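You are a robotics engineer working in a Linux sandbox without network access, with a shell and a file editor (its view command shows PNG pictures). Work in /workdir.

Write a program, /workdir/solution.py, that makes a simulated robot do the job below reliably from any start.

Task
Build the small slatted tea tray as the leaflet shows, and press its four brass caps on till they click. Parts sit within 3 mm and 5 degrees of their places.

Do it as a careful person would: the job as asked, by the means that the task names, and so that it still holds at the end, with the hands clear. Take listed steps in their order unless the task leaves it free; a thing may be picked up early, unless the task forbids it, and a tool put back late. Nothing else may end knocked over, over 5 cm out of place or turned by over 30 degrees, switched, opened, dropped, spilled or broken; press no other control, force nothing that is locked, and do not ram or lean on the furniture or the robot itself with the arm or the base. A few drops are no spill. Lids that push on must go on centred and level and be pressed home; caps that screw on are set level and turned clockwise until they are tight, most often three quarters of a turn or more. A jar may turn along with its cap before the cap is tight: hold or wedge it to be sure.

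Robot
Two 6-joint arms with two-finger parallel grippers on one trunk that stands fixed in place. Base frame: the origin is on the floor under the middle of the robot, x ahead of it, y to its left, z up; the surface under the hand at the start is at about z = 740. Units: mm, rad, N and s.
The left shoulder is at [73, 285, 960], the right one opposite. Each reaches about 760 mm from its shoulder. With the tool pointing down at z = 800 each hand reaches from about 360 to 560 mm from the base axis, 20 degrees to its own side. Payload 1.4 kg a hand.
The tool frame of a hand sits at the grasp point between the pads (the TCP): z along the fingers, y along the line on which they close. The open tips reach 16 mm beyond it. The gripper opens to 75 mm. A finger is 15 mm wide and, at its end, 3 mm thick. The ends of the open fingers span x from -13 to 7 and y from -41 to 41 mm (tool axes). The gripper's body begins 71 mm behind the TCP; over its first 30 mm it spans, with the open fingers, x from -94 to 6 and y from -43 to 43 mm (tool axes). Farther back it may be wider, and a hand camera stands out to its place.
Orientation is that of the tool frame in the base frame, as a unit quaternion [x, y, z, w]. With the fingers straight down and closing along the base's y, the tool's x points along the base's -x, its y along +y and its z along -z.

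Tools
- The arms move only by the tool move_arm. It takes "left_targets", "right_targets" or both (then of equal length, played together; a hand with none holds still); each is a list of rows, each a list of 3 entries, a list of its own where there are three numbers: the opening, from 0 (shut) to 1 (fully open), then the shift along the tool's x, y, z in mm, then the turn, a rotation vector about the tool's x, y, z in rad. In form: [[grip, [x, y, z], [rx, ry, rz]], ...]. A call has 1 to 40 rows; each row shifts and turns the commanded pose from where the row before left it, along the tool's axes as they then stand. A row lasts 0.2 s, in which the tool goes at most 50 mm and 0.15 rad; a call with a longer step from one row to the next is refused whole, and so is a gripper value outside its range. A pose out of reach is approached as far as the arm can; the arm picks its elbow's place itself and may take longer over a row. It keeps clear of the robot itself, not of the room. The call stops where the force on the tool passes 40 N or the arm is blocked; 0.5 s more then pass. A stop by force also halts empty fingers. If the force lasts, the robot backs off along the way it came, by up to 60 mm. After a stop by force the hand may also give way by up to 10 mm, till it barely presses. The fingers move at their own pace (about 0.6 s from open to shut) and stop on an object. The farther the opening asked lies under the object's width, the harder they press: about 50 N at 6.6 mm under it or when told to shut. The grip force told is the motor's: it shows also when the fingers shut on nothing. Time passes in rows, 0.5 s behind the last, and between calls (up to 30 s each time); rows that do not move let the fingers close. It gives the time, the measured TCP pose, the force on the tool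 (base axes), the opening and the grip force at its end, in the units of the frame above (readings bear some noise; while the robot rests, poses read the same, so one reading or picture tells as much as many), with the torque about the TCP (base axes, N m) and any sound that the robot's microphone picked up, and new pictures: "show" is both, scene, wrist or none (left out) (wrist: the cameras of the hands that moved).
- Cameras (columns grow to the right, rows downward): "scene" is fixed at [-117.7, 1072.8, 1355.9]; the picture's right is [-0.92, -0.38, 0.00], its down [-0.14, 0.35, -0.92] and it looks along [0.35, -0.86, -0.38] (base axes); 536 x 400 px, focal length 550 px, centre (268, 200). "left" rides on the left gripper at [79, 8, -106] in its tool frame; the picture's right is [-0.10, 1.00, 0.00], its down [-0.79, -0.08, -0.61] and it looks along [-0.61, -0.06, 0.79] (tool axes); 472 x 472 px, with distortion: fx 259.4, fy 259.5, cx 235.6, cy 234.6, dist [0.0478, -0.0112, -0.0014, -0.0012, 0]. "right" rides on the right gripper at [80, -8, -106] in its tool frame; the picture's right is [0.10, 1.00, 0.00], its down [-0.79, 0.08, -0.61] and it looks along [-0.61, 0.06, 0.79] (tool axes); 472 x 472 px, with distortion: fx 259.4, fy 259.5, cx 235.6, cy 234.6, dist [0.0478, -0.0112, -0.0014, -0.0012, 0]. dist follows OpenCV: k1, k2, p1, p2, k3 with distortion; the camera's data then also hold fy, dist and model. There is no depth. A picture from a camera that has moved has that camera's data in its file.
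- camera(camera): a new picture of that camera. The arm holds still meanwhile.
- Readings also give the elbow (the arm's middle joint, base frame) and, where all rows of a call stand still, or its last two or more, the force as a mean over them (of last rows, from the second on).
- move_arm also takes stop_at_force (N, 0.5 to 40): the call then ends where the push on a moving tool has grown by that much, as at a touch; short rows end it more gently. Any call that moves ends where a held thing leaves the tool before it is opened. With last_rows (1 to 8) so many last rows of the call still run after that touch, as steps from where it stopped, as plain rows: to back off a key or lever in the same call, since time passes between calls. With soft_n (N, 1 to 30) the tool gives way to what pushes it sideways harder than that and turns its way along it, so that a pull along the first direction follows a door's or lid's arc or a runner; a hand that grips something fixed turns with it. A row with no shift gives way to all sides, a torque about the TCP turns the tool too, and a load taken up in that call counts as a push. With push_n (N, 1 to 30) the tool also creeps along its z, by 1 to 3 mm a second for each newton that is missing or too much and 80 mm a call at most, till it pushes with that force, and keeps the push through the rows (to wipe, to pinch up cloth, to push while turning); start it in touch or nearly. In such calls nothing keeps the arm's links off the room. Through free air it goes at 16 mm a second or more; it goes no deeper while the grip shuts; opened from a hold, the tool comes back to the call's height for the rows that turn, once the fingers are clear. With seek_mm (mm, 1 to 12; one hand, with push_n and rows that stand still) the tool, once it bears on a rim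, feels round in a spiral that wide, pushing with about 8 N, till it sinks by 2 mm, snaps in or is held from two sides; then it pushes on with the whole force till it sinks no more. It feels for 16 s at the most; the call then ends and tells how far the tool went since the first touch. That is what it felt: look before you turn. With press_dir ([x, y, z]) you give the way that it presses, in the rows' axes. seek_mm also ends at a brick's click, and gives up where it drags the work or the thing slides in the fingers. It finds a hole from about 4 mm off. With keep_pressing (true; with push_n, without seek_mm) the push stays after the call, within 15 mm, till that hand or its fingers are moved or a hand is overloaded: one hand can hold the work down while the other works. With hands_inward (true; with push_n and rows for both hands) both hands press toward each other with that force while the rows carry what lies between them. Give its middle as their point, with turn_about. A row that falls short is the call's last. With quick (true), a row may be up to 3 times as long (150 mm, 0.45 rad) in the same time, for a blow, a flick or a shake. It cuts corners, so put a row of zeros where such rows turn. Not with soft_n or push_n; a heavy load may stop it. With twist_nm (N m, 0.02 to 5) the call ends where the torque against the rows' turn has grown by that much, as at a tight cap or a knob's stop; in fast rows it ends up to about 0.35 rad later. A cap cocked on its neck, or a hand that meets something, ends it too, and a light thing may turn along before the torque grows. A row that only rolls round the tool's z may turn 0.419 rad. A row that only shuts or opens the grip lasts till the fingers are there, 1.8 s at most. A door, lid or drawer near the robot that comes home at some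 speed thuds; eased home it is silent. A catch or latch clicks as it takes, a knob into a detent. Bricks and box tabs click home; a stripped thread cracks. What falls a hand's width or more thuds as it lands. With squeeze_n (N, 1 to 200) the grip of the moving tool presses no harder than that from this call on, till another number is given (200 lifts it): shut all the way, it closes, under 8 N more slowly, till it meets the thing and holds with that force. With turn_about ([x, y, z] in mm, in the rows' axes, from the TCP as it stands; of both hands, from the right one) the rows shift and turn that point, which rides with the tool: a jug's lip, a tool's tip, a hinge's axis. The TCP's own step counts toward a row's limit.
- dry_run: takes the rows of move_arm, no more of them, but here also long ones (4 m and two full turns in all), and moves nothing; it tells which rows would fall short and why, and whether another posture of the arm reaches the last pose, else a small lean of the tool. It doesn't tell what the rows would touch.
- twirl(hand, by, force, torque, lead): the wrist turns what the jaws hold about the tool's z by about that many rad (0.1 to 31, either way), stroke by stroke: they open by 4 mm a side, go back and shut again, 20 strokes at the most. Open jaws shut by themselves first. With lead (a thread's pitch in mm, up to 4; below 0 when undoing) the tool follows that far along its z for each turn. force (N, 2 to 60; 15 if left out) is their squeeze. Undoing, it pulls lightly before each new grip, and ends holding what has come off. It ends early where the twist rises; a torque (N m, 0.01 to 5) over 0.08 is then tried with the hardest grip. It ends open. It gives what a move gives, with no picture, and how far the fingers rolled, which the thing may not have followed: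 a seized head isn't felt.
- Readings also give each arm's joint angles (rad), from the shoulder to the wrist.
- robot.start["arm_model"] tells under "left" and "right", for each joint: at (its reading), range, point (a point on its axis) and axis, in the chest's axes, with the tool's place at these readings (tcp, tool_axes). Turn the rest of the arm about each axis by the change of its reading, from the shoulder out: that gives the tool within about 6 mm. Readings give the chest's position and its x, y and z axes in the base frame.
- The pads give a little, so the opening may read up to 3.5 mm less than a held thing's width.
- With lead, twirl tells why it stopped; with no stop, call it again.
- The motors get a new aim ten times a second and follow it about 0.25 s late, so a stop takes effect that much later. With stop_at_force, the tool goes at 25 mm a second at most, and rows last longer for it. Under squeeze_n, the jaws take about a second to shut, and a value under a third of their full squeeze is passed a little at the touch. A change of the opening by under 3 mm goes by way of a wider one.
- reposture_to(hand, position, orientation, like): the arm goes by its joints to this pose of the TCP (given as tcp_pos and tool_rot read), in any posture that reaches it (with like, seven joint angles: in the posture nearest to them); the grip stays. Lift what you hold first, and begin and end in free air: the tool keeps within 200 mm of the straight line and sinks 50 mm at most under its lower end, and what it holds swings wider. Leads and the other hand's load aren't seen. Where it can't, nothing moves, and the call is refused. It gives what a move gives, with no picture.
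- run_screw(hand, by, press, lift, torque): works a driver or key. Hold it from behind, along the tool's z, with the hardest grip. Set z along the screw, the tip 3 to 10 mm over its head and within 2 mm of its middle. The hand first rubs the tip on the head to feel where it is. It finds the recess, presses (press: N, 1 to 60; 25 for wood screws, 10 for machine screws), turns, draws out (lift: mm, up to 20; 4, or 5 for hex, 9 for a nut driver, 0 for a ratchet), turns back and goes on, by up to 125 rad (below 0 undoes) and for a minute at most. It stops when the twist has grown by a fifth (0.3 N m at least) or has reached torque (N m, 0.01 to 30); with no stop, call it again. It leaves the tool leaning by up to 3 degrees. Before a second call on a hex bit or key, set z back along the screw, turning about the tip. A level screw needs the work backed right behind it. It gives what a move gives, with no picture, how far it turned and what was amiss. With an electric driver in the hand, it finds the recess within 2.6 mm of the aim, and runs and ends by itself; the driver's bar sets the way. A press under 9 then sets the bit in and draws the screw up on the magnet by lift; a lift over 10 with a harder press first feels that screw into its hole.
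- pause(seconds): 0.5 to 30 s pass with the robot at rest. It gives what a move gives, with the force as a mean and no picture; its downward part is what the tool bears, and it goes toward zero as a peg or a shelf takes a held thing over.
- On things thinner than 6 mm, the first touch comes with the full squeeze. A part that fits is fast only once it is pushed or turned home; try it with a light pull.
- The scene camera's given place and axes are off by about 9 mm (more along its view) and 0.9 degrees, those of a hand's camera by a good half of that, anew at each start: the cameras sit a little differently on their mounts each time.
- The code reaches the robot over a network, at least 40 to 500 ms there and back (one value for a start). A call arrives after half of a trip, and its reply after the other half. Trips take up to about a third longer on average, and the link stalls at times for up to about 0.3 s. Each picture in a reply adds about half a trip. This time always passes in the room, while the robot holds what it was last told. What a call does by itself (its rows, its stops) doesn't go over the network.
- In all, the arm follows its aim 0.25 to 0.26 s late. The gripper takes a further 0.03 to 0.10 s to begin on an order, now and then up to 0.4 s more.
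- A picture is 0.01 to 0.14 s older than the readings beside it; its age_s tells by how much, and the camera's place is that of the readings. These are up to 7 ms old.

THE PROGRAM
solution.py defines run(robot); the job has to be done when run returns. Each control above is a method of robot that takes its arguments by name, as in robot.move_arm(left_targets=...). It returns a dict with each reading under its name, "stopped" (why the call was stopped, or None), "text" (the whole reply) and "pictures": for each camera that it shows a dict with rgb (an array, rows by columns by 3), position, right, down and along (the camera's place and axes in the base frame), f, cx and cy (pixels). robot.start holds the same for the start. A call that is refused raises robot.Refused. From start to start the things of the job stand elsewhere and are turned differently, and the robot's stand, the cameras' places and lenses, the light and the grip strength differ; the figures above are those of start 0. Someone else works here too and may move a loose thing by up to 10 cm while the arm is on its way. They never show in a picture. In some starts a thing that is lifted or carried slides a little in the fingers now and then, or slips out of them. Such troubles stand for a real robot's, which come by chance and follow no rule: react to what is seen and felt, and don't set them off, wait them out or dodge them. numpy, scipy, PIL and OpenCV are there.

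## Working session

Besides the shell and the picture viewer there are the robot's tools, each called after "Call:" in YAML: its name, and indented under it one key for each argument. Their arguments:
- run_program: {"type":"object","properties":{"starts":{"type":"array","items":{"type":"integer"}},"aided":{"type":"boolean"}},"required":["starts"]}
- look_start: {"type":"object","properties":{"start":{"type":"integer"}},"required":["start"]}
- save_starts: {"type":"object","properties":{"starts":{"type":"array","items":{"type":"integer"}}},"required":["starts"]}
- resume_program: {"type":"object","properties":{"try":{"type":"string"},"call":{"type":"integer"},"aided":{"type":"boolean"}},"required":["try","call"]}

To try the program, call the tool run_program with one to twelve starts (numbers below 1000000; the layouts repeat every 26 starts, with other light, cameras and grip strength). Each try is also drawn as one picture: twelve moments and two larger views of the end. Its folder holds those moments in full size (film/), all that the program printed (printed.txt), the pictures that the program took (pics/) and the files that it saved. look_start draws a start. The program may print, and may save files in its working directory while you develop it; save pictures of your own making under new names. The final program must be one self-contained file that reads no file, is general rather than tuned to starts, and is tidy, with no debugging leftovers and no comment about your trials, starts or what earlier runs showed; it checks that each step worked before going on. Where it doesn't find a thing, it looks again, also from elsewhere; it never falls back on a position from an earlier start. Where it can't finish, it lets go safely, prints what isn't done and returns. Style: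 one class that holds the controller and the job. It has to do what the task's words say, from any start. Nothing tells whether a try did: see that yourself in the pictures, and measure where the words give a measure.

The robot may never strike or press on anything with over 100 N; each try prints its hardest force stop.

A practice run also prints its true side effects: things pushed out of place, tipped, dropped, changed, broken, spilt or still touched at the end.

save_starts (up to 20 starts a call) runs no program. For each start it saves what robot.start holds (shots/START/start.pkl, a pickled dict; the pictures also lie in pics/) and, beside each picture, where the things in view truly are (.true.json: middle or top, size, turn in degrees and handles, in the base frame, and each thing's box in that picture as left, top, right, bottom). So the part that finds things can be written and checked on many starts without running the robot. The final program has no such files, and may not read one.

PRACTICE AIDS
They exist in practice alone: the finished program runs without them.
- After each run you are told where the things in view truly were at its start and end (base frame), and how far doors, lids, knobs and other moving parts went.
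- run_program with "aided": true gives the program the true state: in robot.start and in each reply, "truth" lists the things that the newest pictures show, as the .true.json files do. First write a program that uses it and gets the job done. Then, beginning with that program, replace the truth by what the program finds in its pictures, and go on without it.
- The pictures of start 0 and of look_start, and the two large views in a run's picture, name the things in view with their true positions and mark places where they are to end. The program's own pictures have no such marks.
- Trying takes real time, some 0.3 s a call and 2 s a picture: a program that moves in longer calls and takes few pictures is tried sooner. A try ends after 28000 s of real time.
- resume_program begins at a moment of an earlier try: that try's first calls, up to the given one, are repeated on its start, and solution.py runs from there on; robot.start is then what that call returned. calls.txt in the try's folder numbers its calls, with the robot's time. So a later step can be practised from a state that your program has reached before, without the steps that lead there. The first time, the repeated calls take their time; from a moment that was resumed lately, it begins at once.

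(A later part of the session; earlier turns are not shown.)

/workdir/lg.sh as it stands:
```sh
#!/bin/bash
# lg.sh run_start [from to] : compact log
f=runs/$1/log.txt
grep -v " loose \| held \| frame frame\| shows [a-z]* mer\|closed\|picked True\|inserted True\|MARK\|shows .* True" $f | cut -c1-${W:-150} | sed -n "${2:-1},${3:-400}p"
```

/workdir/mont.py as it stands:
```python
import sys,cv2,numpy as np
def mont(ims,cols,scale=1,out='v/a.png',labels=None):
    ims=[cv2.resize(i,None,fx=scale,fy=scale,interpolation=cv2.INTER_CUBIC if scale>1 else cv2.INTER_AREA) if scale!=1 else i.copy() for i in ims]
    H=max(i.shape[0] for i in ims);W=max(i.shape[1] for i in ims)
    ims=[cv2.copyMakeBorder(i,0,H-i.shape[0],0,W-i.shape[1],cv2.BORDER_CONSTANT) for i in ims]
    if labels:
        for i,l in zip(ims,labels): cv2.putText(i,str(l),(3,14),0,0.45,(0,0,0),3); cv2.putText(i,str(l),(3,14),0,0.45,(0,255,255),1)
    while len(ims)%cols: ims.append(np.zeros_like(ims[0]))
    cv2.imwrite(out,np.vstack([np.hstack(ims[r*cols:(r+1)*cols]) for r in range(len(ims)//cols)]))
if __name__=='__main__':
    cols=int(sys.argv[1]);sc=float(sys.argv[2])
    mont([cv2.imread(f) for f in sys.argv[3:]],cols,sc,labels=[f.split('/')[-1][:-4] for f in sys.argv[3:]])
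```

```bash
cd /workdir; grep -n "" runs/026_start2/log.txt | sed -n '/^[0-9]*:\[165 /,/^[0-9]*:\[232 /p' | cut -c1-190; echo; sed -n '/^\[497 /,/^\[533 /p' runs/026_start2/log.txt | cut -c1-190; sed -n '/^\[619 /,/^\[637 /p' runs/026_start2/log.txt | cut -c1-190
```

```text
97:[165 507s]   v71 frame frame mer 0.85 sup 0.78 col 0.96 n 163 moved [ 3.4 -1.7  2.1] [ 0.6 -0.7  0.3] sd [0.1 0.2 0.2] | err [1.1 2.8 2.4] 
98:[165 507s]   v71 shows slat mer 0.99 sup 0.98 col 1.00 n 93 moved [ 0.5 -0.4 -0.1] [ 0.2 -0.4 -0.1] sd [0.2 0.2 0.5] | err [0.6 2.7 2.5] 
99:[165 507s]   shows slat [ 0.  52.5 32. ] True
100:[165 507s] MARK slat [ 0.  52.5 32. ] True
101:[165 507s]   inserted True
102:[165 507s] GRASP slat left cost 0.3 direct True at [352.5 274.1 746. ] tool [26.9 -0.  22. ] lean -12.0 side 0.0
103:[166 512s]   v72 loose slat mer 0.99 sup 0.99 col 1.00 n 97 moved [-1.6  1.4  0.6] [ 4.5 -0.   0.1] sd [0.3 0.1 0.9] | err [ 0.1  2.6 -1.4] 
104:[168 515s]   v73 loose slat mer 0.99 sup 0.99 col 0.98 n 96 moved [ 0.5  0.2 -0.6] [-0.4  0.5 -0.2] sd [0.2 0.1 0.5] | err [-0.1  3.2 -2. ] 
105:[172 522s]   closed 13.0 hold [0.6 0.3 0.9] [-0.2  0.5  1. ]
106:[173 524s]   v74 held slat mer 1.00 sup 1.00 col 0.98 n 49 moved [-0.1  0.1 -0.6] [-0.  -1.2 -0.5] sd [0.2 0.2 1. ] | err [-0.4  2.9 -2. ] 
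107:[173 524s]   picked True tips 5.9
108:[173 524s] INSERT slat [  0.  -31.5  32. ] q [-0.56, 1.03, 0.95, 1.04, -0.16, -0.83]
109:[174 529s]   v75 held slat mer 0.99 sup 0.98 col 1.00 n 46 moved [ 1.8 -0.6  6.1] [-0.3 -0.1  0. ] sd [0.2 0.1 1. ] | err [1.7 2.8 3.2] 
110:[174 529s]   v75 frame frame mer 0.92 sup 0.88 col 0.98 n 226 moved [-1.1 -0.1 -3.1] [ 1.2 -0.1 -0.2] sd [0.1 0.1 0.2] | err [ 1.9  2.  -0.7] 
111:[177 534s]   v76 held slat mer 0.97 sup 0.96 col 1.00 n 46 moved [-0.2  0.1  0.5] [ 0.   0.6 -0. ] sd [0.2 0.1 0.5] | err [1.3 4.1 3.7] 
112:[177 534s]   v76 frame frame mer 0.89 sup 0.83 col 0.95 n 186 moved [ 0.5  0.1 -0.1] [ 0.3 -0.   0.1] sd [0.1 0.1 0.1] | err [ 1.9  2.5 -0.9] 
113:[180 545s]   enter slat #0 shift [-4.5 -2.5] depth -4.1 F [-1.  1.  8.]
114:[183 549s]   v77 held slat mer 0.96 sup 0.93 col 1.00 n 45 moved [0.4 0.1 0.2] [ 0.   0.5 -0.3] sd [0.2 0.1 0.6] | err [1.4 4.3 3.6] 
115:[183 549s]   v77 frame frame mer 0.85 sup 0.78 col 0.95 n 187 moved [-0.1 -0.2  0. ] [ 0.  -0.  -0.1] sd [0.1 0.1 0.1] | err [ 2.1  2.4 -0.8] 
116:[187 562s]   enter slat #1 shift [-1.   1.2] depth 8.5 F [ 5. -3.  4.]
117:[190 567s]   v78 held slat mer 0.97 sup 0.96 col 1.00 n 45 moved [-0.6  0.1  0.4] [0.  0.9 0. ] sd [0.1 0.1 0.5] | err [1.9 3.8 4.5] 
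118:[190 567s]   v78 frame frame mer 0.89 sup 0.84 col 0.97 n 193 moved [-0.   0.3  0.2] [ 0.   0.2 -0.2] sd [0.1 0.1 0.1] | err [ 1.7  2.5 -0.6] 
119:[192 575s]   enter slat #2 shift [0.3 0.1] depth 8.9 F [-6.  3.  4.]
120:[195 580s]   v79 held slat mer 0.97 sup 0.96 col 1.00 n 45 moved [-0.1 -0.   0.1] [0.  0.3 0. ] sd [0.1 0.1 0.5] | err [2.  3.3 4.3] 
121:[195 580s]   v79 frame frame mer 0.85 sup 0.78 col 0.97 n 193 moved [-0.3  0.3  0.1] [ 0.   0.2 -0.1] sd [0.1 0.1 0.1] | err [ 1.5  2.3 -0.5] 
122:[199 593s]   enter slat #3 shift [ 1.4 -0.2] depth 8.7 F [-3.  2.  4.]
123:[202 597s]   v80 held slat mer 0.97 sup 0.96 col 1.00 n 45 moved [-0.   0.   0.1] [-0.   0.1 -0. ] sd [0.1 0.1 0.5] | err [1.5 3.2 4.5] 
124:[202 597s]   v80 frame frame mer 0.85 sup 0.77 col 0.97 n 194 moved [ 0.1 -0.3  0.4] [ 0.  -0.   0.2] sd [0.1 0.1 0.1] | err [ 1.9  2.4 -0.1] 
125:[205 608s]   enter slat #4 shift [-1.4  1.5] depth 8.3 F [ 4. -2.  4.]
126:[208 613s]   v81 held slat mer 0.97 sup 0.96 col 1.00 n 45 moved [ 0. -0.  0.] [ 0.   0.1 -0. ] sd [0.1 0.1 0.5] | err [2.1 3.7 4.7] 
127:[208 613s]   v81 frame frame mer 0.89 sup 0.83 col 0.97 n 189 moved [0.2 0.4 0.3] [-0.3 -0.1  0.1] sd [0.1 0.1 0.1] | err [1.3 2.5 0.2] 
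128:[210 621s]   enter slat #5 shift [-2.3  1.3] depth 9.5 F [ 2. -2.  4.]
129:[213 626s]   v82 held slat mer 0.98 sup 0.98 col 1.00 n 43 moved [-0.1  0.   0.1] [-0.   0.4 -0. ] sd [0.1 0.1 0.5] | err [1.  3.3 4. ] 
130:[213 626s]   v82 frame frame mer 0.84 sup 0.76 col 0.97 n 193 moved [-0.2 -0.2 -0.1] [-0.1 -0.1  0.1] sd [0.1 0.1 0.1] | err [1.4 2.3 0.2] 
131:[217 639s]   enter slat #6 shift [-0.1 -0.3] depth 10.2 F [-7.  4.  2.]
132:[220 644s]   v83 held slat mer 0.97 sup 0.96 col 1.00 n 43 moved [-0.   0.   0.1] [ 0.   0.3 -0. ] sd [0.1 0.1 0.5] | err [1.6 3.7 4.1] 
133:[220 644s]   v83 frame frame mer 0.85 sup 0.77 col 0.97 n 189 moved [ 0.4 -0.2  0.4] [-0.2 -0.  -0.1] sd [0.1 0.1 0.1] | err [1.4 2.6 0.5] 
134:[224 656s]   enter slat #7 shift [ 0.3 -4.6] depth 1.4 F [-7.  4.  4.]
135:[225 658s] PRINT Setback: the slat does not go in
136:[225 658s]    at insert:1721 < fetch:1820 < fill_seats:1841 < build:1855
137:[226 659s] PUT DOWN slat
138:[227 664s]   v84 held slat mer 0.93 sup 0.89 col 0.95 n 44 moved [-0.8 -0.3  0.1] [-0.   1.9  0.3] sd [0.1 0.1 0.6] | err [0.5 2.1 3.9] 
139:[231 671s]   v85 loose slat mer 0.99 sup 0.98 col 1.00 n 96 moved [-5.4 -2.8  0.4] [ 0.1  0.1 -0.4] sd [0.2 0.2 0.6] | err [0.9 0.2 0.4] 
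140:[232 674s] LOOK ROUND

[497 1478s] IDENTIFY cap [276.6 -72.3 739.7] 0.0 | err [ 0.7  3.6 -0.3]
[497 1478s] GRASP cap right cost 0.1 direct True at [276.6 -72.3 739.7] tool [ 0.   0.  19.1] lean 0.0 side 0.0
[498 1486s]   v197 loose cap mer 0.65 sup 0.65 col 0.36 n 18 moved [ 0.2  0.1 -2.2] [ 0.1 -0.5 -0. ] sd [0.6 0.7 2.3] | err [ 0.9  3.7 -2.6] 
[500 1490s]   v198 loose cap mer 0.96 sup 0.94 col 0.64 n 20 moved [0.2 0.6 0.5] [-0.1 -0.4 -0. ] sd [0.4 0.5 1.1] | err [ 1.   4.3 -2.1] 
[503 1495s]   closed 14.5 hold [ 0.1 -0.   2.3] [-0.9  0.4 45. ]
[504 1497s]   v199 held cap mer 1.00 sup 1.00 col 0.55 n 8 moved [-0.4  0.1  1.4] [0.  0.2 0. ] sd [0.7 0.3 1. ] | err [1.7 3.1 0.6] 
[504 1497s]   picked True tips 1.1
[504 1497s] INSERT cap [-107.  -52.   58.] q [0.33, 0.96, 1.04, 1.08, 0.06, -1.81]
[505 1503s]   v200 held cap mer 0.88 sup 1.00 col 0.36 n 8 moved [-0.  0.  0.] [0. 0. 0.] sd [0.3 0.2 0.4] | err [ 1.2  0.4 -0.8] 
[505 1503s]   v200 frame frame mer 0.89 sup 0.83 col 0.96 n 315 moved [-0.  -0.6 -2.7] [ 0.8  0.1 -0.1] sd [0.1 0.1 0.2] | err [ 1.7  0.2 -1.2] 
[508 1509s]   v201 held cap mer 0.88 sup 0.99 col 0.36 n 8 moved [-0.1 -0.   0. ] [-0.   0.1  0. ] sd [0.3 0.2 0.4] | err [ 1.6  0.2 -1.3] 
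[508 1509s]   v201 frame frame mer 0.87 sup 0.80 col 0.96 n 286 moved [ 0.  -0.4  0.2] [-0.2 -0.1 -0.1] sd [0.1 0.1 0.2] | err [ 2.   0.2 -1. ] 
[512 1522s]   enter cap #0 shift [ 0.4 -0.9] depth 6.6 F [-2. -2.  2.]
[515 1528s]   press False
[518 1533s]   v202 held cap mer 0.85 sup 0.98 col 0.33 n 8 moved [ 0. -0.  0.] [-0. -0. -0.] sd [0.3 0.2 0.4] | err [ 1.1  0.5 -1.3] 
[518 1533s]   v202 frame frame mer 0.86 sup 0.78 col 0.97 n 287 moved [ 0.1  0.6 -0. ] [ 0.  -0.   0.1] sd [0.1 0.1 0.2] | err [ 1.4  0.2 -1. ] 
[521 1544s]   enter cap #1 shift [ 0.8 -0.4] depth 7.0 F [-2. -0.  4.]
[524 1550s]   press False
[527 1555s]   v203 held cap mer 0.86 sup 0.99 col 0.33 n 8 moved [ 0. -0.  0.] [-0.  0. -0.] sd [0.3 0.2 0.4] | err [ 1.8  0.5 -0.7] 
[527 1555s]   v203 frame frame mer 0.85 sup 0.78 col 0.97 n 287 moved [ 0.1 -0.3  0.1] [-0.  0. -0.] sd [0.1 0.1 0.2] | err [ 1.7  1.3 -0.9] 
[529 1564s]   enter cap #2 shift [ 1.2 -0.5] depth 6.8 F [ 0. -0.  2.]
[533 1572s]   press False
[619 1833s] IDENTIFY cap [ 490.5 -167.4  746.5] 0.0 | err [ 1.4  0.6 -1.5]
[619 1833s] GRASP cap right cost 0.3 direct True at [ 490.5 -167.4  746.5] tool [ 0.   0.  19.1] lean 0.0 side 0.0
[620 1842s]   v237 loose cap mer 0.93 sup 1.00 col 0.44 n 18 moved [ 0.1 -0.7  0.5] [-0.2 -0.1 -0. ] sd [0.6 0.3 1.7] | err [ 1.4 -0.1 -1. ] 
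[622 1846s]   v238 loose cap mer 0.95 sup 1.00 col 0.47 n 20 moved [ 0.2  0.5 -0.7] [-0.3 -0.1  0. ] sd [0.5 0.3 1. ] | err [ 1.6  0.4 -1.7] 
[625 1851s]   closed 14.7 hold [-0.8 -0.1 -0.3] [ 0.4  0.6 15. ]
[626 1853s]   v239 held cap mer 0.90 sup 1.00 col 0.38 n 8 moved [-0.1  0.1  0.5] [ 0.  -0.2 -0. ] sd [0.7 0.3 1. ] | err [ 1.  -0.3  1. ] 
[626 1853s]   picked True tips 4.6
[626 1853s] INSERT cap [-107.  -52.   58.] q [0.34, 0.97, 1.0, 1.12, 0.06, -1.83]
[627 1858s]   v240 held cap mer 0.86 sup 1.00 col 0.31 n 8 moved [-0.1 -0.   0.1] [-0. -0. -0.] sd [0.7 0.2 1. ] | err [ 1.5  0.4 -0.3] 
[627 1858s]   v240 frame frame mer 0.91 sup 0.87 col 0.97 n 337 moved [-4.5 -2.1 -1.8] [0.7 0.1 0.3] sd [0.1 0.1 0.2] | err [ 2.   0.9 -1.3] 
[630 1863s]   v241 held cap mer 0.82 sup 0.88 col 0.40 n 8 moved [-0.6  0.1  0.6] [0.  0.1 0. ] sd [0.8 0.2 1.2] | err [1.2 1.  0.4] 
[630 1863s]   v241 frame frame mer 0.91 sup 0.86 col 0.97 n 283 moved [-0.1  0.4  0.6] [-0.1 -0.1 -0.1] sd [0.1 0.1 0.2] | err [ 1.5  0.6 -0.7] 
[633 1874s]   enter cap #0 shift [-0.2 -0.5] depth 6.6 F [-5. -2.  1.]
[634 1874s] TEXT heard: snap
[635 1878s]   press True
[635 1878s]   release at [ 0.7 -0.8  2.5] [ 13.7   4.7 179.2]
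[637 1881s]   v242 frame frame mer 0.93 sup 0.90 col 0.97 n 311 moved [0.1 0.5 1.9] [ 0.4 -0.  -0. ] sd [0.1 0.1 0.2] | err [1.2 0.7 1.2] 
```

```bash
cd /workdir; python3 mont.py 2 0.8 runs/026_start2/v074.jpg runs/026_start2/v075.jpg runs/026_start2/v199.jpg runs/026_start2/v201.jpg; cat src/c_vision.py | sed -n 1,260p
```

```text
# ---------------------------------------------------------------- pictures

IMAGE = ('image', 0)


def project(lens, points):
    depth = np.maximum(points[..., 2], 1.0)
    x, y = points[..., 0] / depth, points[..., 1] / depth
    k1, k2, p1, p2, k3 = lens.dist
    square = np.minimum(x * x + y * y, 2.5)
    gain = 1 + square * (k1 + square * (k2 + square * k3))
    return np.stack([lens.fx * (x * gain + 2 * p1 * x * y + p2 * (square + 2 * x * x)) + lens.cx,
                     lens.fy * (y * gain + p1 * (square + 2 * y * y) + 2 * p2 * x * y) + lens.cy], -1)


def rays(lens, pixels):
    matrix = np.array([[lens.fx, 0, lens.cx], [0, lens.fy, lens.cy], [0, 0, 1]])
    flat = cv2.undistortPoints(np.asarray(pixels, np.float64).reshape(-1, 1, 2), matrix, lens.dist).reshape(-1, 2)
    return np.c_[flat, np.ones(len(flat))]


def sample(image, pixels):
    """The image's values at an array of pixel positions with two leading axes."""
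    pixels = pixels.astype(np.float32)
    return cv2.remap(image, pixels[..., 0], pixels[..., 1], cv2.INTER_LINEAR, borderMode=cv2.BORDER_REPLICATE)


def ramp(values, low, high):
    return np.clip((values - low) / (high - low), 0, 1)


def blurred(image, sigma):
    return cv2.GaussianBlur(image, (0, 0), sigma)


def balanced(rgb):
    """The picture without its colour cast; the gripper's grey body, always in view, is the reference."""
    rows, columns = rgb.shape[:2]
    grey = rgb[int(rows * 0.81):int(rows * 0.91), int(columns * 0.38):int(columns * 0.62)].reshape(-1, 3).mean(0) + 2
    return (rgb * np.clip(grey[1] / grey, 0.8, 1.25)).astype(np.float32)


def colour_maps(image):
    """For each colour of the work, how far each pixel is of it (0 to 1); brightness counts against the table's."""
    red, green, blue = np.log(blurred(image, 0.6) + 6).transpose(2, 0, 1)
    warm, yellow = red - green, green - blue
    table = ramp(warm, -0.03, -0.08) * ramp(yellow, 0.0, 0.05)
    bare = green[table > 0.9]
    lit = green - (np.percentile(bare, 60) if len(bare) > 3000 else np.median(green[-60:-30, 190:280]) + 0.8)
    reddish = ramp(warm - 0.2 * yellow, 0.08, 0.26) * ramp(warm, 0.15, 0.32)
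    neutral = ramp(np.hypot(warm, yellow), 0.14, 0.07)
    return {'red': reddish, 'green': table,
            'tan': ramp(yellow, 0.14, 0.26) * ramp(warm, -0.02, 0.06) * ramp(warm - 0.2 * yellow, 0.26, 0.16),
            'brass': ramp(yellow, 0.35, 0.6) * ramp(warm, -0.02, 0.05) * ramp(warm - 0.2 * yellow, 0.2, 0.1),
            'pale': neutral * ramp(lit, -0.5, -0.3),
            'black': neutral * ramp(lit, -0.1, -0.3)}


def edge_maps(image):
    """Edge strength (0 to 1) across each of eight directions."""
    smooth = np.sqrt(blurred(image, 0.8) + 8)
    across, down = cv2.Sobel(smooth, cv2.CV_32F, 1, 0), cv2.Sobel(smooth, cv2.CV_32F, 0, 1)
    xx, yy, xy = [cv2.transform(product, np.ones((1, 3))) for product in (across * across, down * down, across * down)]
    angles = np.arange(8) * np.pi / 8
    strengths = [cv2.sqrt(np.abs(xx * float(c * c) + yy * float(s * s) + xy * float(2 * c * s)))
                 for c, s in zip(np.cos(angles), np.sin(angles))]
    strengths = [np.maximum(strength - strengths[index - 4], 0) for index, strength in enumerate(strengths)]
    return [strength / (strength + 3) for strength in strengths]


def gripper_mask(lens, size, mount, width, margin):
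    """True where the hand does not hide the room."""
    mask = np.ones(size, np.uint8)
    tip = [(6, 0, 14.3), (6, 2.7, 13.6), (-8.4, 0, 11.6)]
    knee = [(6.2, 0, -14), (6.2, 7.5, -14), (-30.5, 1, -14), (-30.5, 6, -14)]
    base = [(6.1, 1, -62), (6.1, 27.5, -62), (-72, 3, -62), (-72, 20, -62)]
    solids = [(np.array(a + b) + Y * width / 2) * (1, sign, 1) for a, b in ((tip, knee), (knee, base)) for sign in (1, -1)]
    for solid in solids:
        pixels = project(lens, apply(inverse(mount), solid))
        cv2.fillConvexPoly(mask, cv2.convexHull(np.round(pixels).astype(np.int32)), 0)
    mask[int(project(lens, apply(inverse(mount), (6, 0, -56)))[1]):] = 0
    return cv2.erode(mask, np.ones((2 * margin + 1,) * 2, np.uint8), borderValue=0) > 0


def picture_layers(view, key):
    """A view's balanced image, or its colour or edge maps blurred to a scale; they are made when first needed."""
    if key not in view.layers:
        name, scale = key
        if scale:
            sharp = picture_layers(view, (name, 0))
            view.layers[key] = np.array([blurred(layer, scale) for layer in sharp]) if name == 'edges' else blurred(sharp, scale)
        elif name == 'image':
            view.layers[key] = balanced(view.rgb)
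        elif name == 'edges':
            view.layers[key] = edge_maps(picture_layers(view, IMAGE))
        else:
            view.layers.update({(colour, 0): layer for colour, layer in colour_maps(picture_layers(view, IMAGE)).items()})
    return view.layers[key]


def hidden(points, eye, boxes):
    """Which points have one of the boxes between them and the eye."""
    if not len(boxes):
        return np.zeros(len(points), bool)
    towards = eye - points
    towards = np.where(np.abs(towards) < 1e-6, 1e-6, towards)
    cuts = (boxes[None] - points[:, None, None]) / towards[:, None, None]
    enter, leave = cuts.min(2).max(2), cuts.max(2).min(2)
    return ((enter < leave) & (leave > 0) & (enter < 1)).any(1)


def visible_edges(view, shape, place, blockers=()):
    """The pieces of a shape that a view shows when the shape lies at place (camera axes).

    Blockers are other things, as pairs of their place in the shape's axes and their boxes.
    """
    pieces, eye = shape.pieces, inverse(place)[:3, 3]
    along, outward, spread = pieces[:, 3:6], pieces[:, 6:9], pieces[:, 9]
    sideways = unit(np.cross(along, eye - pieces[:, :3]))
    sideways *= np.where(np.sum(sideways * outward, 1) < 0, -1, 1)[:, None]
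    outline = np.sum(sideways * outward, 1) >= np.cos(spread) - 1e-9
    crease = ~outline & (np.sum((eye - pieces[:, :3]) * outward, 1) > 0) & (spread > 0.6)
    bulge = np.where(outline[:, None], sideways, outward)
    points = pieces[:, :3] + bulge * pieces[:, 10:11]
    probes = points + bulge * 0.8
    inside = apply(place, points)
    pixels = project(view.lens, inside)
    rows, columns = view.free.shape
    keep = (outline | crease) & (inside[:, 2] > 25) & (np.abs(inside[:, :2]).max(1) < 1.3 * inside[:, 2])
    keep &= view.free[np.clip(pixels[:, 1], 0, rows - 1).astype(int), np.clip(pixels[:, 0], 0, columns - 1).astype(int)]
    keep[keep] = ~hidden(probes[keep], eye, shape.boxes)
    for where, boxes in blockers:
        back = inverse(where)
        keep[keep] = ~hidden(apply(back, probes[keep]), apply(back, eye), boxes)
    points, pixels, inside = points[keep], pixels[keep], inside[keep]
    shifts = np.stack([project(view.lens, inside + 0.1 * axis) - pixels for axis in place[:3, :3].T], -1) * 10
    tangent = np.einsum('nij,nj->ni', shifts, along[keep])
    normal = unit(tangent[:, ::-1] * (1, -1))
    normal *= np.where(np.einsum('ni,nij,nj->n', normal, shifts, sideways[keep]) < 0, -1, 1)[:, None]
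    weight = np.minimum(np.linalg.norm(tangent, axis=1) * pieces[keep, 11] / 4, 1) * np.where(outline[keep], 1, 0.3)
    return Record(pixels=pixels, normal=normal, outline=outline[keep], weight=weight, points=points,
                  motion=np.concatenate([shifts, np.cross(points[:, None], shifts)], -1))


def match_scores(view, shape, edges, steps, scale):
    """How well the edges, moved by each of the steps, lie on the picture's edges and colour borders."""
    rows, columns = view.free.shape
    moved = steps.astype(np.float32) @ edges.motion.transpose(2, 1, 0).reshape(6, -1).astype(np.float32)
    x, y = np.split(moved + edges.pixels.T.ravel().astype(np.float32), 2, 1)
    direction = np.round(np.arctan2(edges.normal[:, 1], edges.normal[:, 0]) * 8 / np.pi).astype(int) % 8
    stack = picture_layers(view, ('edges', scale)).reshape(-1, columns)
    found = cv2.remap(stack, x, np.clip(y, 0, rows - 1) + (direction * rows).astype(np.float32), cv2.INTER_NEAREST)
    scores = found @ edges.weight.astype(np.float32)
    colour = picture_layers(view, (shape.colour, scale))
    dx, dy = (edges.normal.T * (1 + scale)).astype(np.float32)
    inner, outer = [cv2.remap(colour, x + sign * dx, y + sign * dy, cv2.INTER_NEAREST, borderMode=cv2.BORDER_REPLICATE)
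                    for sign in (-1, 1)]
    return (scores + (inner - 0.7 * outer) @ (edges.weight * edges.outline).astype(np.float32)) / edges.weight.sum()


def search(view, shape, place, doubt, blockers, seed):
    """The best match among many poses drawn from the doubt (a covariance of steps in the shape's axes)."""
    random = np.random.default_rng(seed)
    root = np.linalg.cholesky(doubt)
    edges = visible_edges(view, shape, place, blockers)
    if len(edges.weight) < 6:
        return place
    edges = Record(**{name: values[::len(values) // 400 + 1] for name, values in vars(edges).items()})
    across = np.einsum('ni,nij->nj', edges.normal, edges.motion) @ root
    _, sizes, axes = np.linalg.svd(across * np.sqrt(edges.weight / edges.weight.sum())[:, None], full_matrices=False)
    basis = axes @ root.T
    crowd = np.zeros((1, 6))
    scales = [scale for scale in (6.0, 3.0, 1.6) if scale < sizes[0] * 0.8] + [0.8]
    for number, scale in enumerate(scales + [0.8]):
        fine = 0.5 if number == len(scales) else 1.0
        spread = np.full(6, 1.3) if number == 0 else np.minimum(fine * 0.6 * scale / np.maximum(sizes, 1e-6), 0.5)
        count = 4000 if number == 0 else 1500
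        crowd = np.r_[crowd, crowd[random.integers(len(crowd), size=count)] + random.normal(size=(count, 6)) * spread]
        scores = match_scores(view, shape, edges, crowd @ basis, scale) - 0.003 * np.sum(crowd ** 2, 1)
        crowd = crowd[np.argsort(-scores)[:30]]
    return place @ from_step(crowd[0] @ basis)


def edge_offsets(view, edges, reach):
    """For each piece, how far out the nearest clear edge of the picture lies (px), and how clear it is."""
    spots = np.arange(-reach - 1.5, reach + 1.51, 0.5)
    tangent = edges.normal[:, ::-1] * (1, -1)
    line = edges.pixels[:, None] + spots[None, :, None] * edges.normal[:, None]
    profile = sum(sample(picture_layers(view, IMAGE), line + shift * tangent[:, None]) for shift in (-1.2, 0, 1.2)) / 3
    profile = (profile[:, 2:] + 2 * profile[:, 1:-1] + profile[:, :-2]) / 4
    slope = np.linalg.norm(profile[:, 2:] - profile[:, :-2], axis=2)
    spots, middle = spots[3:-3], slope[:, 1:-1]
    peaks = (middle >= slope[:, 2:]) & (middle > slope[:, :-2])
    merit = np.where(peaks, middle * np.exp(-0.5 * (spots / (0.6 * reach)) ** 2), 0)
    best, index = merit.argmax(1), np.arange(len(merit))
    before, at, after = slope[index, best], slope[index, best + 1], slope[index, best + 2]
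    offsets = spots[best] + 0.25 * np.clip((before - after) / np.minimum(before - 2 * at + after, -1e-6), -1, 1)
    return offsets, np.where(merit.max(1) > 0, ramp(at, 2.5, 10), 0)


def refine(view, shape, place, guess, doubt, blockers):
    """Draws the shape's edges onto those of the picture; gives its place, the doubt left and the match's merit."""
    prior = np.linalg.inv(doubt)
    knowledge = np.zeros((6, 6))
    for reach in (3.0, 2.5, 2.0, 1.5, 1.5):
        edges = visible_edges(view, shape, place, blockers)
        if len(edges.weight) < 6:
            return Record(place=guess, doubt=doubt, knowledge=0 * knowledge, seen=0.0, support=0.0, colour=0.0, merit=0.0)
        offsets, clear = edge_offsets(view, edges, reach)
        across = np.einsum('ni,nij->nj', edges.normal, edges.motion)
        strayed, step = to_step(inverse(guess) @ place), np.zeros(6)
        for tolerance in (reach, reach / 2, reach / 3):
            left = offsets - across @ step
            weight = edges.weight * clear / (1 + (left / tolerance) ** 2) ** 2 / 0.5 ** 2
            knowledge = across.T @ (across * weight[:, None])
            step = np.linalg.solve(knowledge + prior, across.T @ (weight * offsets) - prior @ strayed)
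        place = place @ from_step(step)
    outline = edges.weight * edges.outline
    share = outline / max(outline.sum(), 1)
    colour = share @ sample(picture_layers(view, (shape.colour, 0)), (edges.pixels - 1.8 * edges.normal)[None])[0]
    support = share @ (clear * (np.abs(left) < 0.8))
    return Record(place=place, doubt=np.linalg.inv(knowledge + prior), knowledge=knowledge, seen=outline.sum(),
                  support=support, colour=colour, merit=(2 * support + min(colour / shape.vivid, 1)) / 3)


def fit(view, shape, guess, doubts, blockers=()):
    """Finds a shape near a guess, both in the camera's axes. A poor match is searched for again under the next doubt."""
    telling = np.r_[1, 1, 1, 1 - np.abs(shape.axis)]
    best, bar = None, -1
    for number, doubt in enumerate(doubts):
        doubt, found = doubt * np.outer(telling, telling) + 1e-9 * np.eye(6), Record(place=guess)
        for seed, share in enumerate((1, 0.2)):
            place = search(view, shape, found.place, doubt * share, blockers, 2 * number + seed)
            found = refine(view, shape, place, guess, doubt, blockers)
            if found.merit - 0.06 * number > bar:
                best, bar = found, found.merit - 0.06 * number
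            if best.merit > 0.9:
                return best
    return best


def silhouette(view, thing):
    """The pixels that a thing takes up in a view."""
    points = apply(inverse(view.camera) @ thing.place, np.vstack([thing.shape.pieces[:, :3], *map(box_corners, thing.shape.boxes)]))
    pixels = project(view.lens, points[np.abs(points[:, :2]).max(1) < 1.4 * points[:, 2]])
    mask = np.zeros(view.free.shape, np.uint8)
    if len(pixels):
        cv2.fillConvexPoly(mask, cv2.convexHull(np.round(pixels).astype(np.int32)), 1)
    return cv2.dilate(mask, np.ones((5, 5), np.uint8)) > 0


def dome_shown(view, place):
    """How much of a cap's dome, if one were at this place, shows as brass (0 to 1)."""
    ring = apply(inverse(view.camera) @ place, circle(0, 0, 13.1, 4.5, 16))
    shown = picture_layers(view, ('brass', 0)) * view.free
    return sample(shown, project(view.lens, ring)[None]).mean() * (np.abs(ring[:, :2]).max() < ring[0, 2])
```

View /workdir/v/a.png

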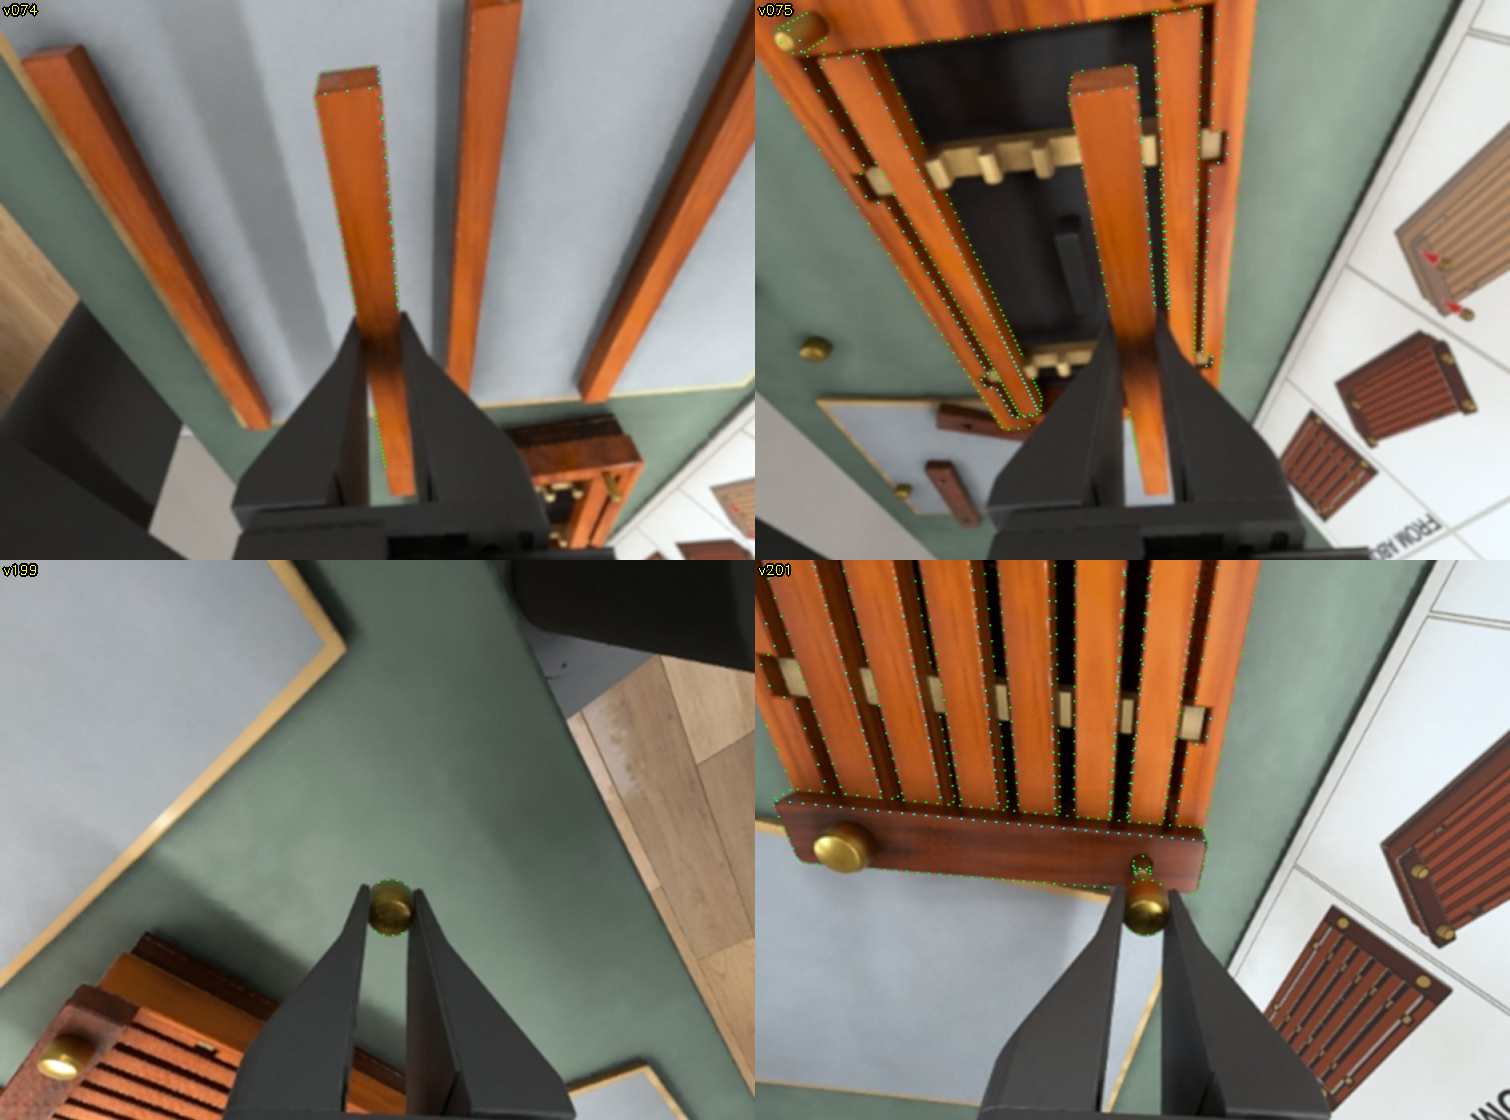

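```bash
cd /workdir; W=170 ./lg.sh 026_start12
```

```text
[50 182s] STOCK pan[517, -429, 746]:0.81 slat[299, 172, 746]:1.07 slat[256, 172, 747]:1.07 slat[431, 172, 747]:1.06 slat[387, 172, 747]:0.97 rail[208, -504, 743]:0.95 rai
[50 182s] frame [371.  -82.1 740. ] 160.1
[50 182s] GRASP pan right cost 0.0 direct True at [ 516.6 -429.   745.7] tool [ 0.9 -0.  22.7] lean -6.0 side 0.0
[59 224s] INSERT pan [0.  0.  7.5] q [0.59, 0.57, 1.76, 0.69, -0.09, -0.92]
[66 244s]   enter pan #0 shift [-0.5  0.8] depth 15.1 F [ 0. -1.  1.]
[67 246s]   release at [-2.3  1.9  0. ] [ 0.   0.1 -0.2]
[69 249s] GRASP bearer left cost 0.0 direct True at [516.1 120.2 747.4] tool [ 0.   0.  19.3] lean 0.0 side 0.0
[80 276s] INSERT bearer [60.  0. 23.] q [-1.03, 1.0, 1.05, 1.16, 0.04, -0.91]
[86 300s]   enter bearer #0 shift [-0.5  0.9] depth 12.7 F [ 0. -2. -0.]
[87 301s]   release at [-0.7  0.7  0.2] [0.2 0.4 0.1]
[89 304s] GRASP bearer left cost 2.2 direct True at [561.8 234.1 746.2] tool [-25.5   0.   19.9] lean -30.0 side 0.0
[99 325s] INSERT bearer [-60.   0.  23.] q [-0.67, 1.08, 0.9, 0.97, -0.57, -1.19]
[107 352s]   enter bearer #0 shift [-0.4  1.1] depth 11.1 F [-0. -2. -1.]
[108 354s]   release at [0.4 0.3 0.4] [ 0.2 -0.4 -0.4]
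[110 357s] GRASP slat left cost 0.0 direct True at [298.8 171.8 746.5] tool [25.9 -0.  21.7] lean -6.0 side 0.0
[118 374s] INSERT slat [  0.  -52.5  32. ] q [-0.77, 0.89, 1.21, 0.97, 0.05, 0.41]
[119 376s] REGAIN
[121 378s] call reposture_to time_s: 378.6 | left_tcp_pos: [353.2, 94.3, 893.2] | left_tool_rot: [0.459, 0.888, 0.0, 0.017] | left_cont
[121 378s]    at play:1139 < travel:1203 < insert:1694 < fetch:1820 < fill_seats:1841 < build:1855
[122 381s] LOOK ROUND
[141 454s] STOCK slat[256, 172, 747]:1.07 slat[431, 171, 743]:1.06 rail[209, -504, 745]:1.04 slat[386, 172, 745]:1.01 slat[209, 249, 745]:1.00 slat[348, 138, 739]:0.97 ra
[141 454s] frame [371.1 -84.7 737.6] 160.3
[141 454s] GRASP slat left cost 0.1 direct True at [386.  171.6 744.8] tool [25.9 -0.  21.7] lean -6.0 side 0.0
[152 492s] INSERT slat [  0.  -52.5  32. ] q [-0.78, 0.89, 1.24, 0.93, 0.04, 0.41]
[159 510s]   enter slat #0 shift [1.9 0.3] depth 4.3 F [-1.  2.  7.]
[165 524s]   enter slat #1 shift [-3.4  2.2] depth 7.2 F [-0.  2.  4.]
[170 536s]   enter slat #2 shift [-4.2 -1. ] depth 8.9 F [-4.  4.  4.]
[176 549s]   enter slat #3 shift [-0.4 -0.4] depth 14.4 F [ 0. -2.  5.]
[177 550s]   release at [-1.4 -0.4  0.6] [-0.1  0.   0.2]
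[179 553s] GRASP slat right cost 0.1 direct True at [255.7 171.9 746.6] tool [-25.9   0.   21.7] lean -6.0 side 0.0
[191 584s] INSERT slat [ 0.  52.5 32. ] q [0.58, 0.41, 2.02, 0.6, -0.11, -0.92]
[198 603s]   enter slat #0 shift [-0.8  0.7] depth 11.8 F [-2. -1.  4.]
[199 604s]   release at [ 0.9 -1.   1.9] [ -23.5   93.5 -151.9]
[201 607s] GRASP slat left cost 0.0 direct True at [431.  171.3 743.4] tool [25.9 -0.  21.7] lean -6.0 side 0.0
[211 633s] INSERT slat [  0.  -31.5  32. ] q [-0.82, 0.94, 1.12, 1.02, 0.06, 0.44]
[217 650s]   enter slat #0 shift [1.4 2.5] depth 13.7 F [-4.  4.  3.]
[218 651s]   release at [-0.2  4.2  2.9] [ 0.3  0.4 -0.1]
[220 654s] GRASP slat left cost 0.2 direct True at [345.5 169.3 739.7] tool [26.9 -0.  22. ] lean -12.0 side 0.0
[227 668s] INSERT slat [ 0.  31.5 32. ] q [-0.95, 0.97, 1.05, 0.97, 0.12, 0.56]
[233 685s]   enter slat #0 shift [1.8 0.9] depth 14.4 F [-1.  3.  4.]
[234 686s]   release at [1.4 1.2 0.2] [ 0.   0.3 -0.4]
[236 690s] GRASP slat left cost 0.0 direct True at [348.5 138.5 739.3] tool [25.9 -0.  21.7] lean -6.0 side 0.0
[237 695s] PRINT Setback: the slat is not where it was
[237 695s]    at observe_loose:1425 < grasp:1580 < pick:1600 < fetch:1816 < fill_seats:1841 < build:1855
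[238 697s] LOOK ROUND
[257 770s] STOCK slat[300, 123, 744]:1.04 slat[209, 249, 745]:1.03 rail[208, -504, 746]:1.03 rail[392, -323, 743]:0.92 cap[380, -418, 743]:0.87 cap[300, -495, 741]:0.78 c
[257 770s] frame [371.2 -83.4 737.9] 159.7
[257 770s] GRASP slat left cost 0.3 direct True at [299.7 122.8 744.5] tool [26.9 -0.  22. ] lean -12.0 side 0.0
[265 800s] INSERT slat [  0.  -10.5  32. ] q [-0.87, 0.88, 1.24, 0.87, 0.1, 0.49]
[273 822s]   enter slat #0 shift [1.5 2.5] depth 15.5 F [-2.  2.  3.]
[274 823s]   release at [0.2 3.7 0.9] [ 0.1  0.2 -0.1]
[276 826s] GRASP slat right cost 1.4 direct True at [209.2 248.9 745. ] tool [-28.7  -1.5  21.9] lean -24.0 side 8.0
[286 854s] TEXT right hand out of reach, approached as far as the arm can: row 2 (row 2: the arm would meet the robot's body; short by 6.0 mm and 0.0 rad)
[288 857s]    at grasp:1592 < pick:1600 < fetch:1816 < fill_seats:1841 < build:1855
[289 859s] LOOK ROUND
[296 882s] TEXT right hand out of reach, approached as far as the arm can: row 10 (row 10: the arm can't take that pose from this posture; short by 7.0 mm and 0.017 rad)
[297 885s] TEXT right hand out of reach, approached as far as the arm can: row 2 (row 2: the arm can't take that pose from this posture; short by 13.0 mm and 0.017 rad)
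[298 886s] TEXT right hand out of reach, approached as far as the arm can: row 2 (row 2: the arm can't take that pose from this posture; short by 8.0 mm and 0.0 rad)
[308 927s] STOCK slat[196, 250, 746]:1.05 rail[209, -504, 746]:1.03 rail[392, -324, 744]:0.94 cap[379, -418, 743]:0.81 cap[270, -315, 740]:0.78 cap[211, -195, 740]:0.75 c
[308 927s] frame [372.1 -83.  737.2] 159.7
[308 927s] GRASP slat left cost 5.1 direct True at [196.5 249.6 746.3] tool [-40.9  -4.5  21.1] lean -5.0 side 24.0
[316 952s] INSERT slat [ 0.  10.5 32. ] q [-0.89, 1.02, 0.97, 1.12, 0.03, 0.53]
[322 970s]   enter slat #0 shift [0.5 1.2] depth 15.4 F [ 1. -2.  6.]
[323 971s]   release at [-1.4 -1.7 -0.5] [  -5.2    8.7 -179.4]
[325 975s] GRASP rail right cost 0.2 direct True at [ 392.4 -323.5  743.8] tool [ 0.   0.  17.3] lean 0.0 side 0.0
[327 985s] PRINT Setback: the rail is not where it was
[327 985s]    at observe_loose:1425 < grasp:1580 < pick:1600 < fetch:1816 < fill_seats:1841 < build:1855
[328 987s] LOOK ROUND
[337 1014s] TEXT right hand out of reach, approached as far as the arm can: row 10 (row 10: joint 4 at its end (1 is at the shoulder); short by 16.0 mm and 0.035 rad)
[338 1017s] TEXT right hand out of reach, approached as far as the arm can: row 16 (row 16: joint 4 at its end (1 is at the shoulder); short by 12.0 mm and 0.035 rad)
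[347 1055s] STOCK rail[209, -505, 742]:1.02 cap[379, -417, 745]:0.93 cap[210, -192, 736]:0.86 cap[301, -495, 739]:0.78 rail[396, -323, 741]:0.77 cap[270, -316, 740]:0.76
[347 1055s] frame [371.3 -79.9 739.4] 159.6
[347 1055s] GRASP rail right cost 0.8 direct True at [ 395.6 -323.1  741.4] tool [-0.9  0.  16.7] lean 6.0 side 0.0
[354 1080s] PRINT Setback: the rail is not where it was
[354 1080s]    at observe_loose:1425 < grasp:1582 < pick:1600 < fetch:1816 < fill_seats:1841 < build:1855
[356 1082s] TEXT right hand out of reach, approached as far as the arm can: row 8 (row 8: joint 4 at its end (1 is at the shoulder); short by 10.0 mm and 0.017 rad)
[356 1084s] PRINT Not done. Still to be set in: rail, rail, cap, cap, cap, cap
[356 1084s] MEM 674 cpu 126
[356 1084s] PRINT filled pbbssssss------ 1084.5 356 {'pan': 1, 'bearer': 2, 'slat': 9}
```

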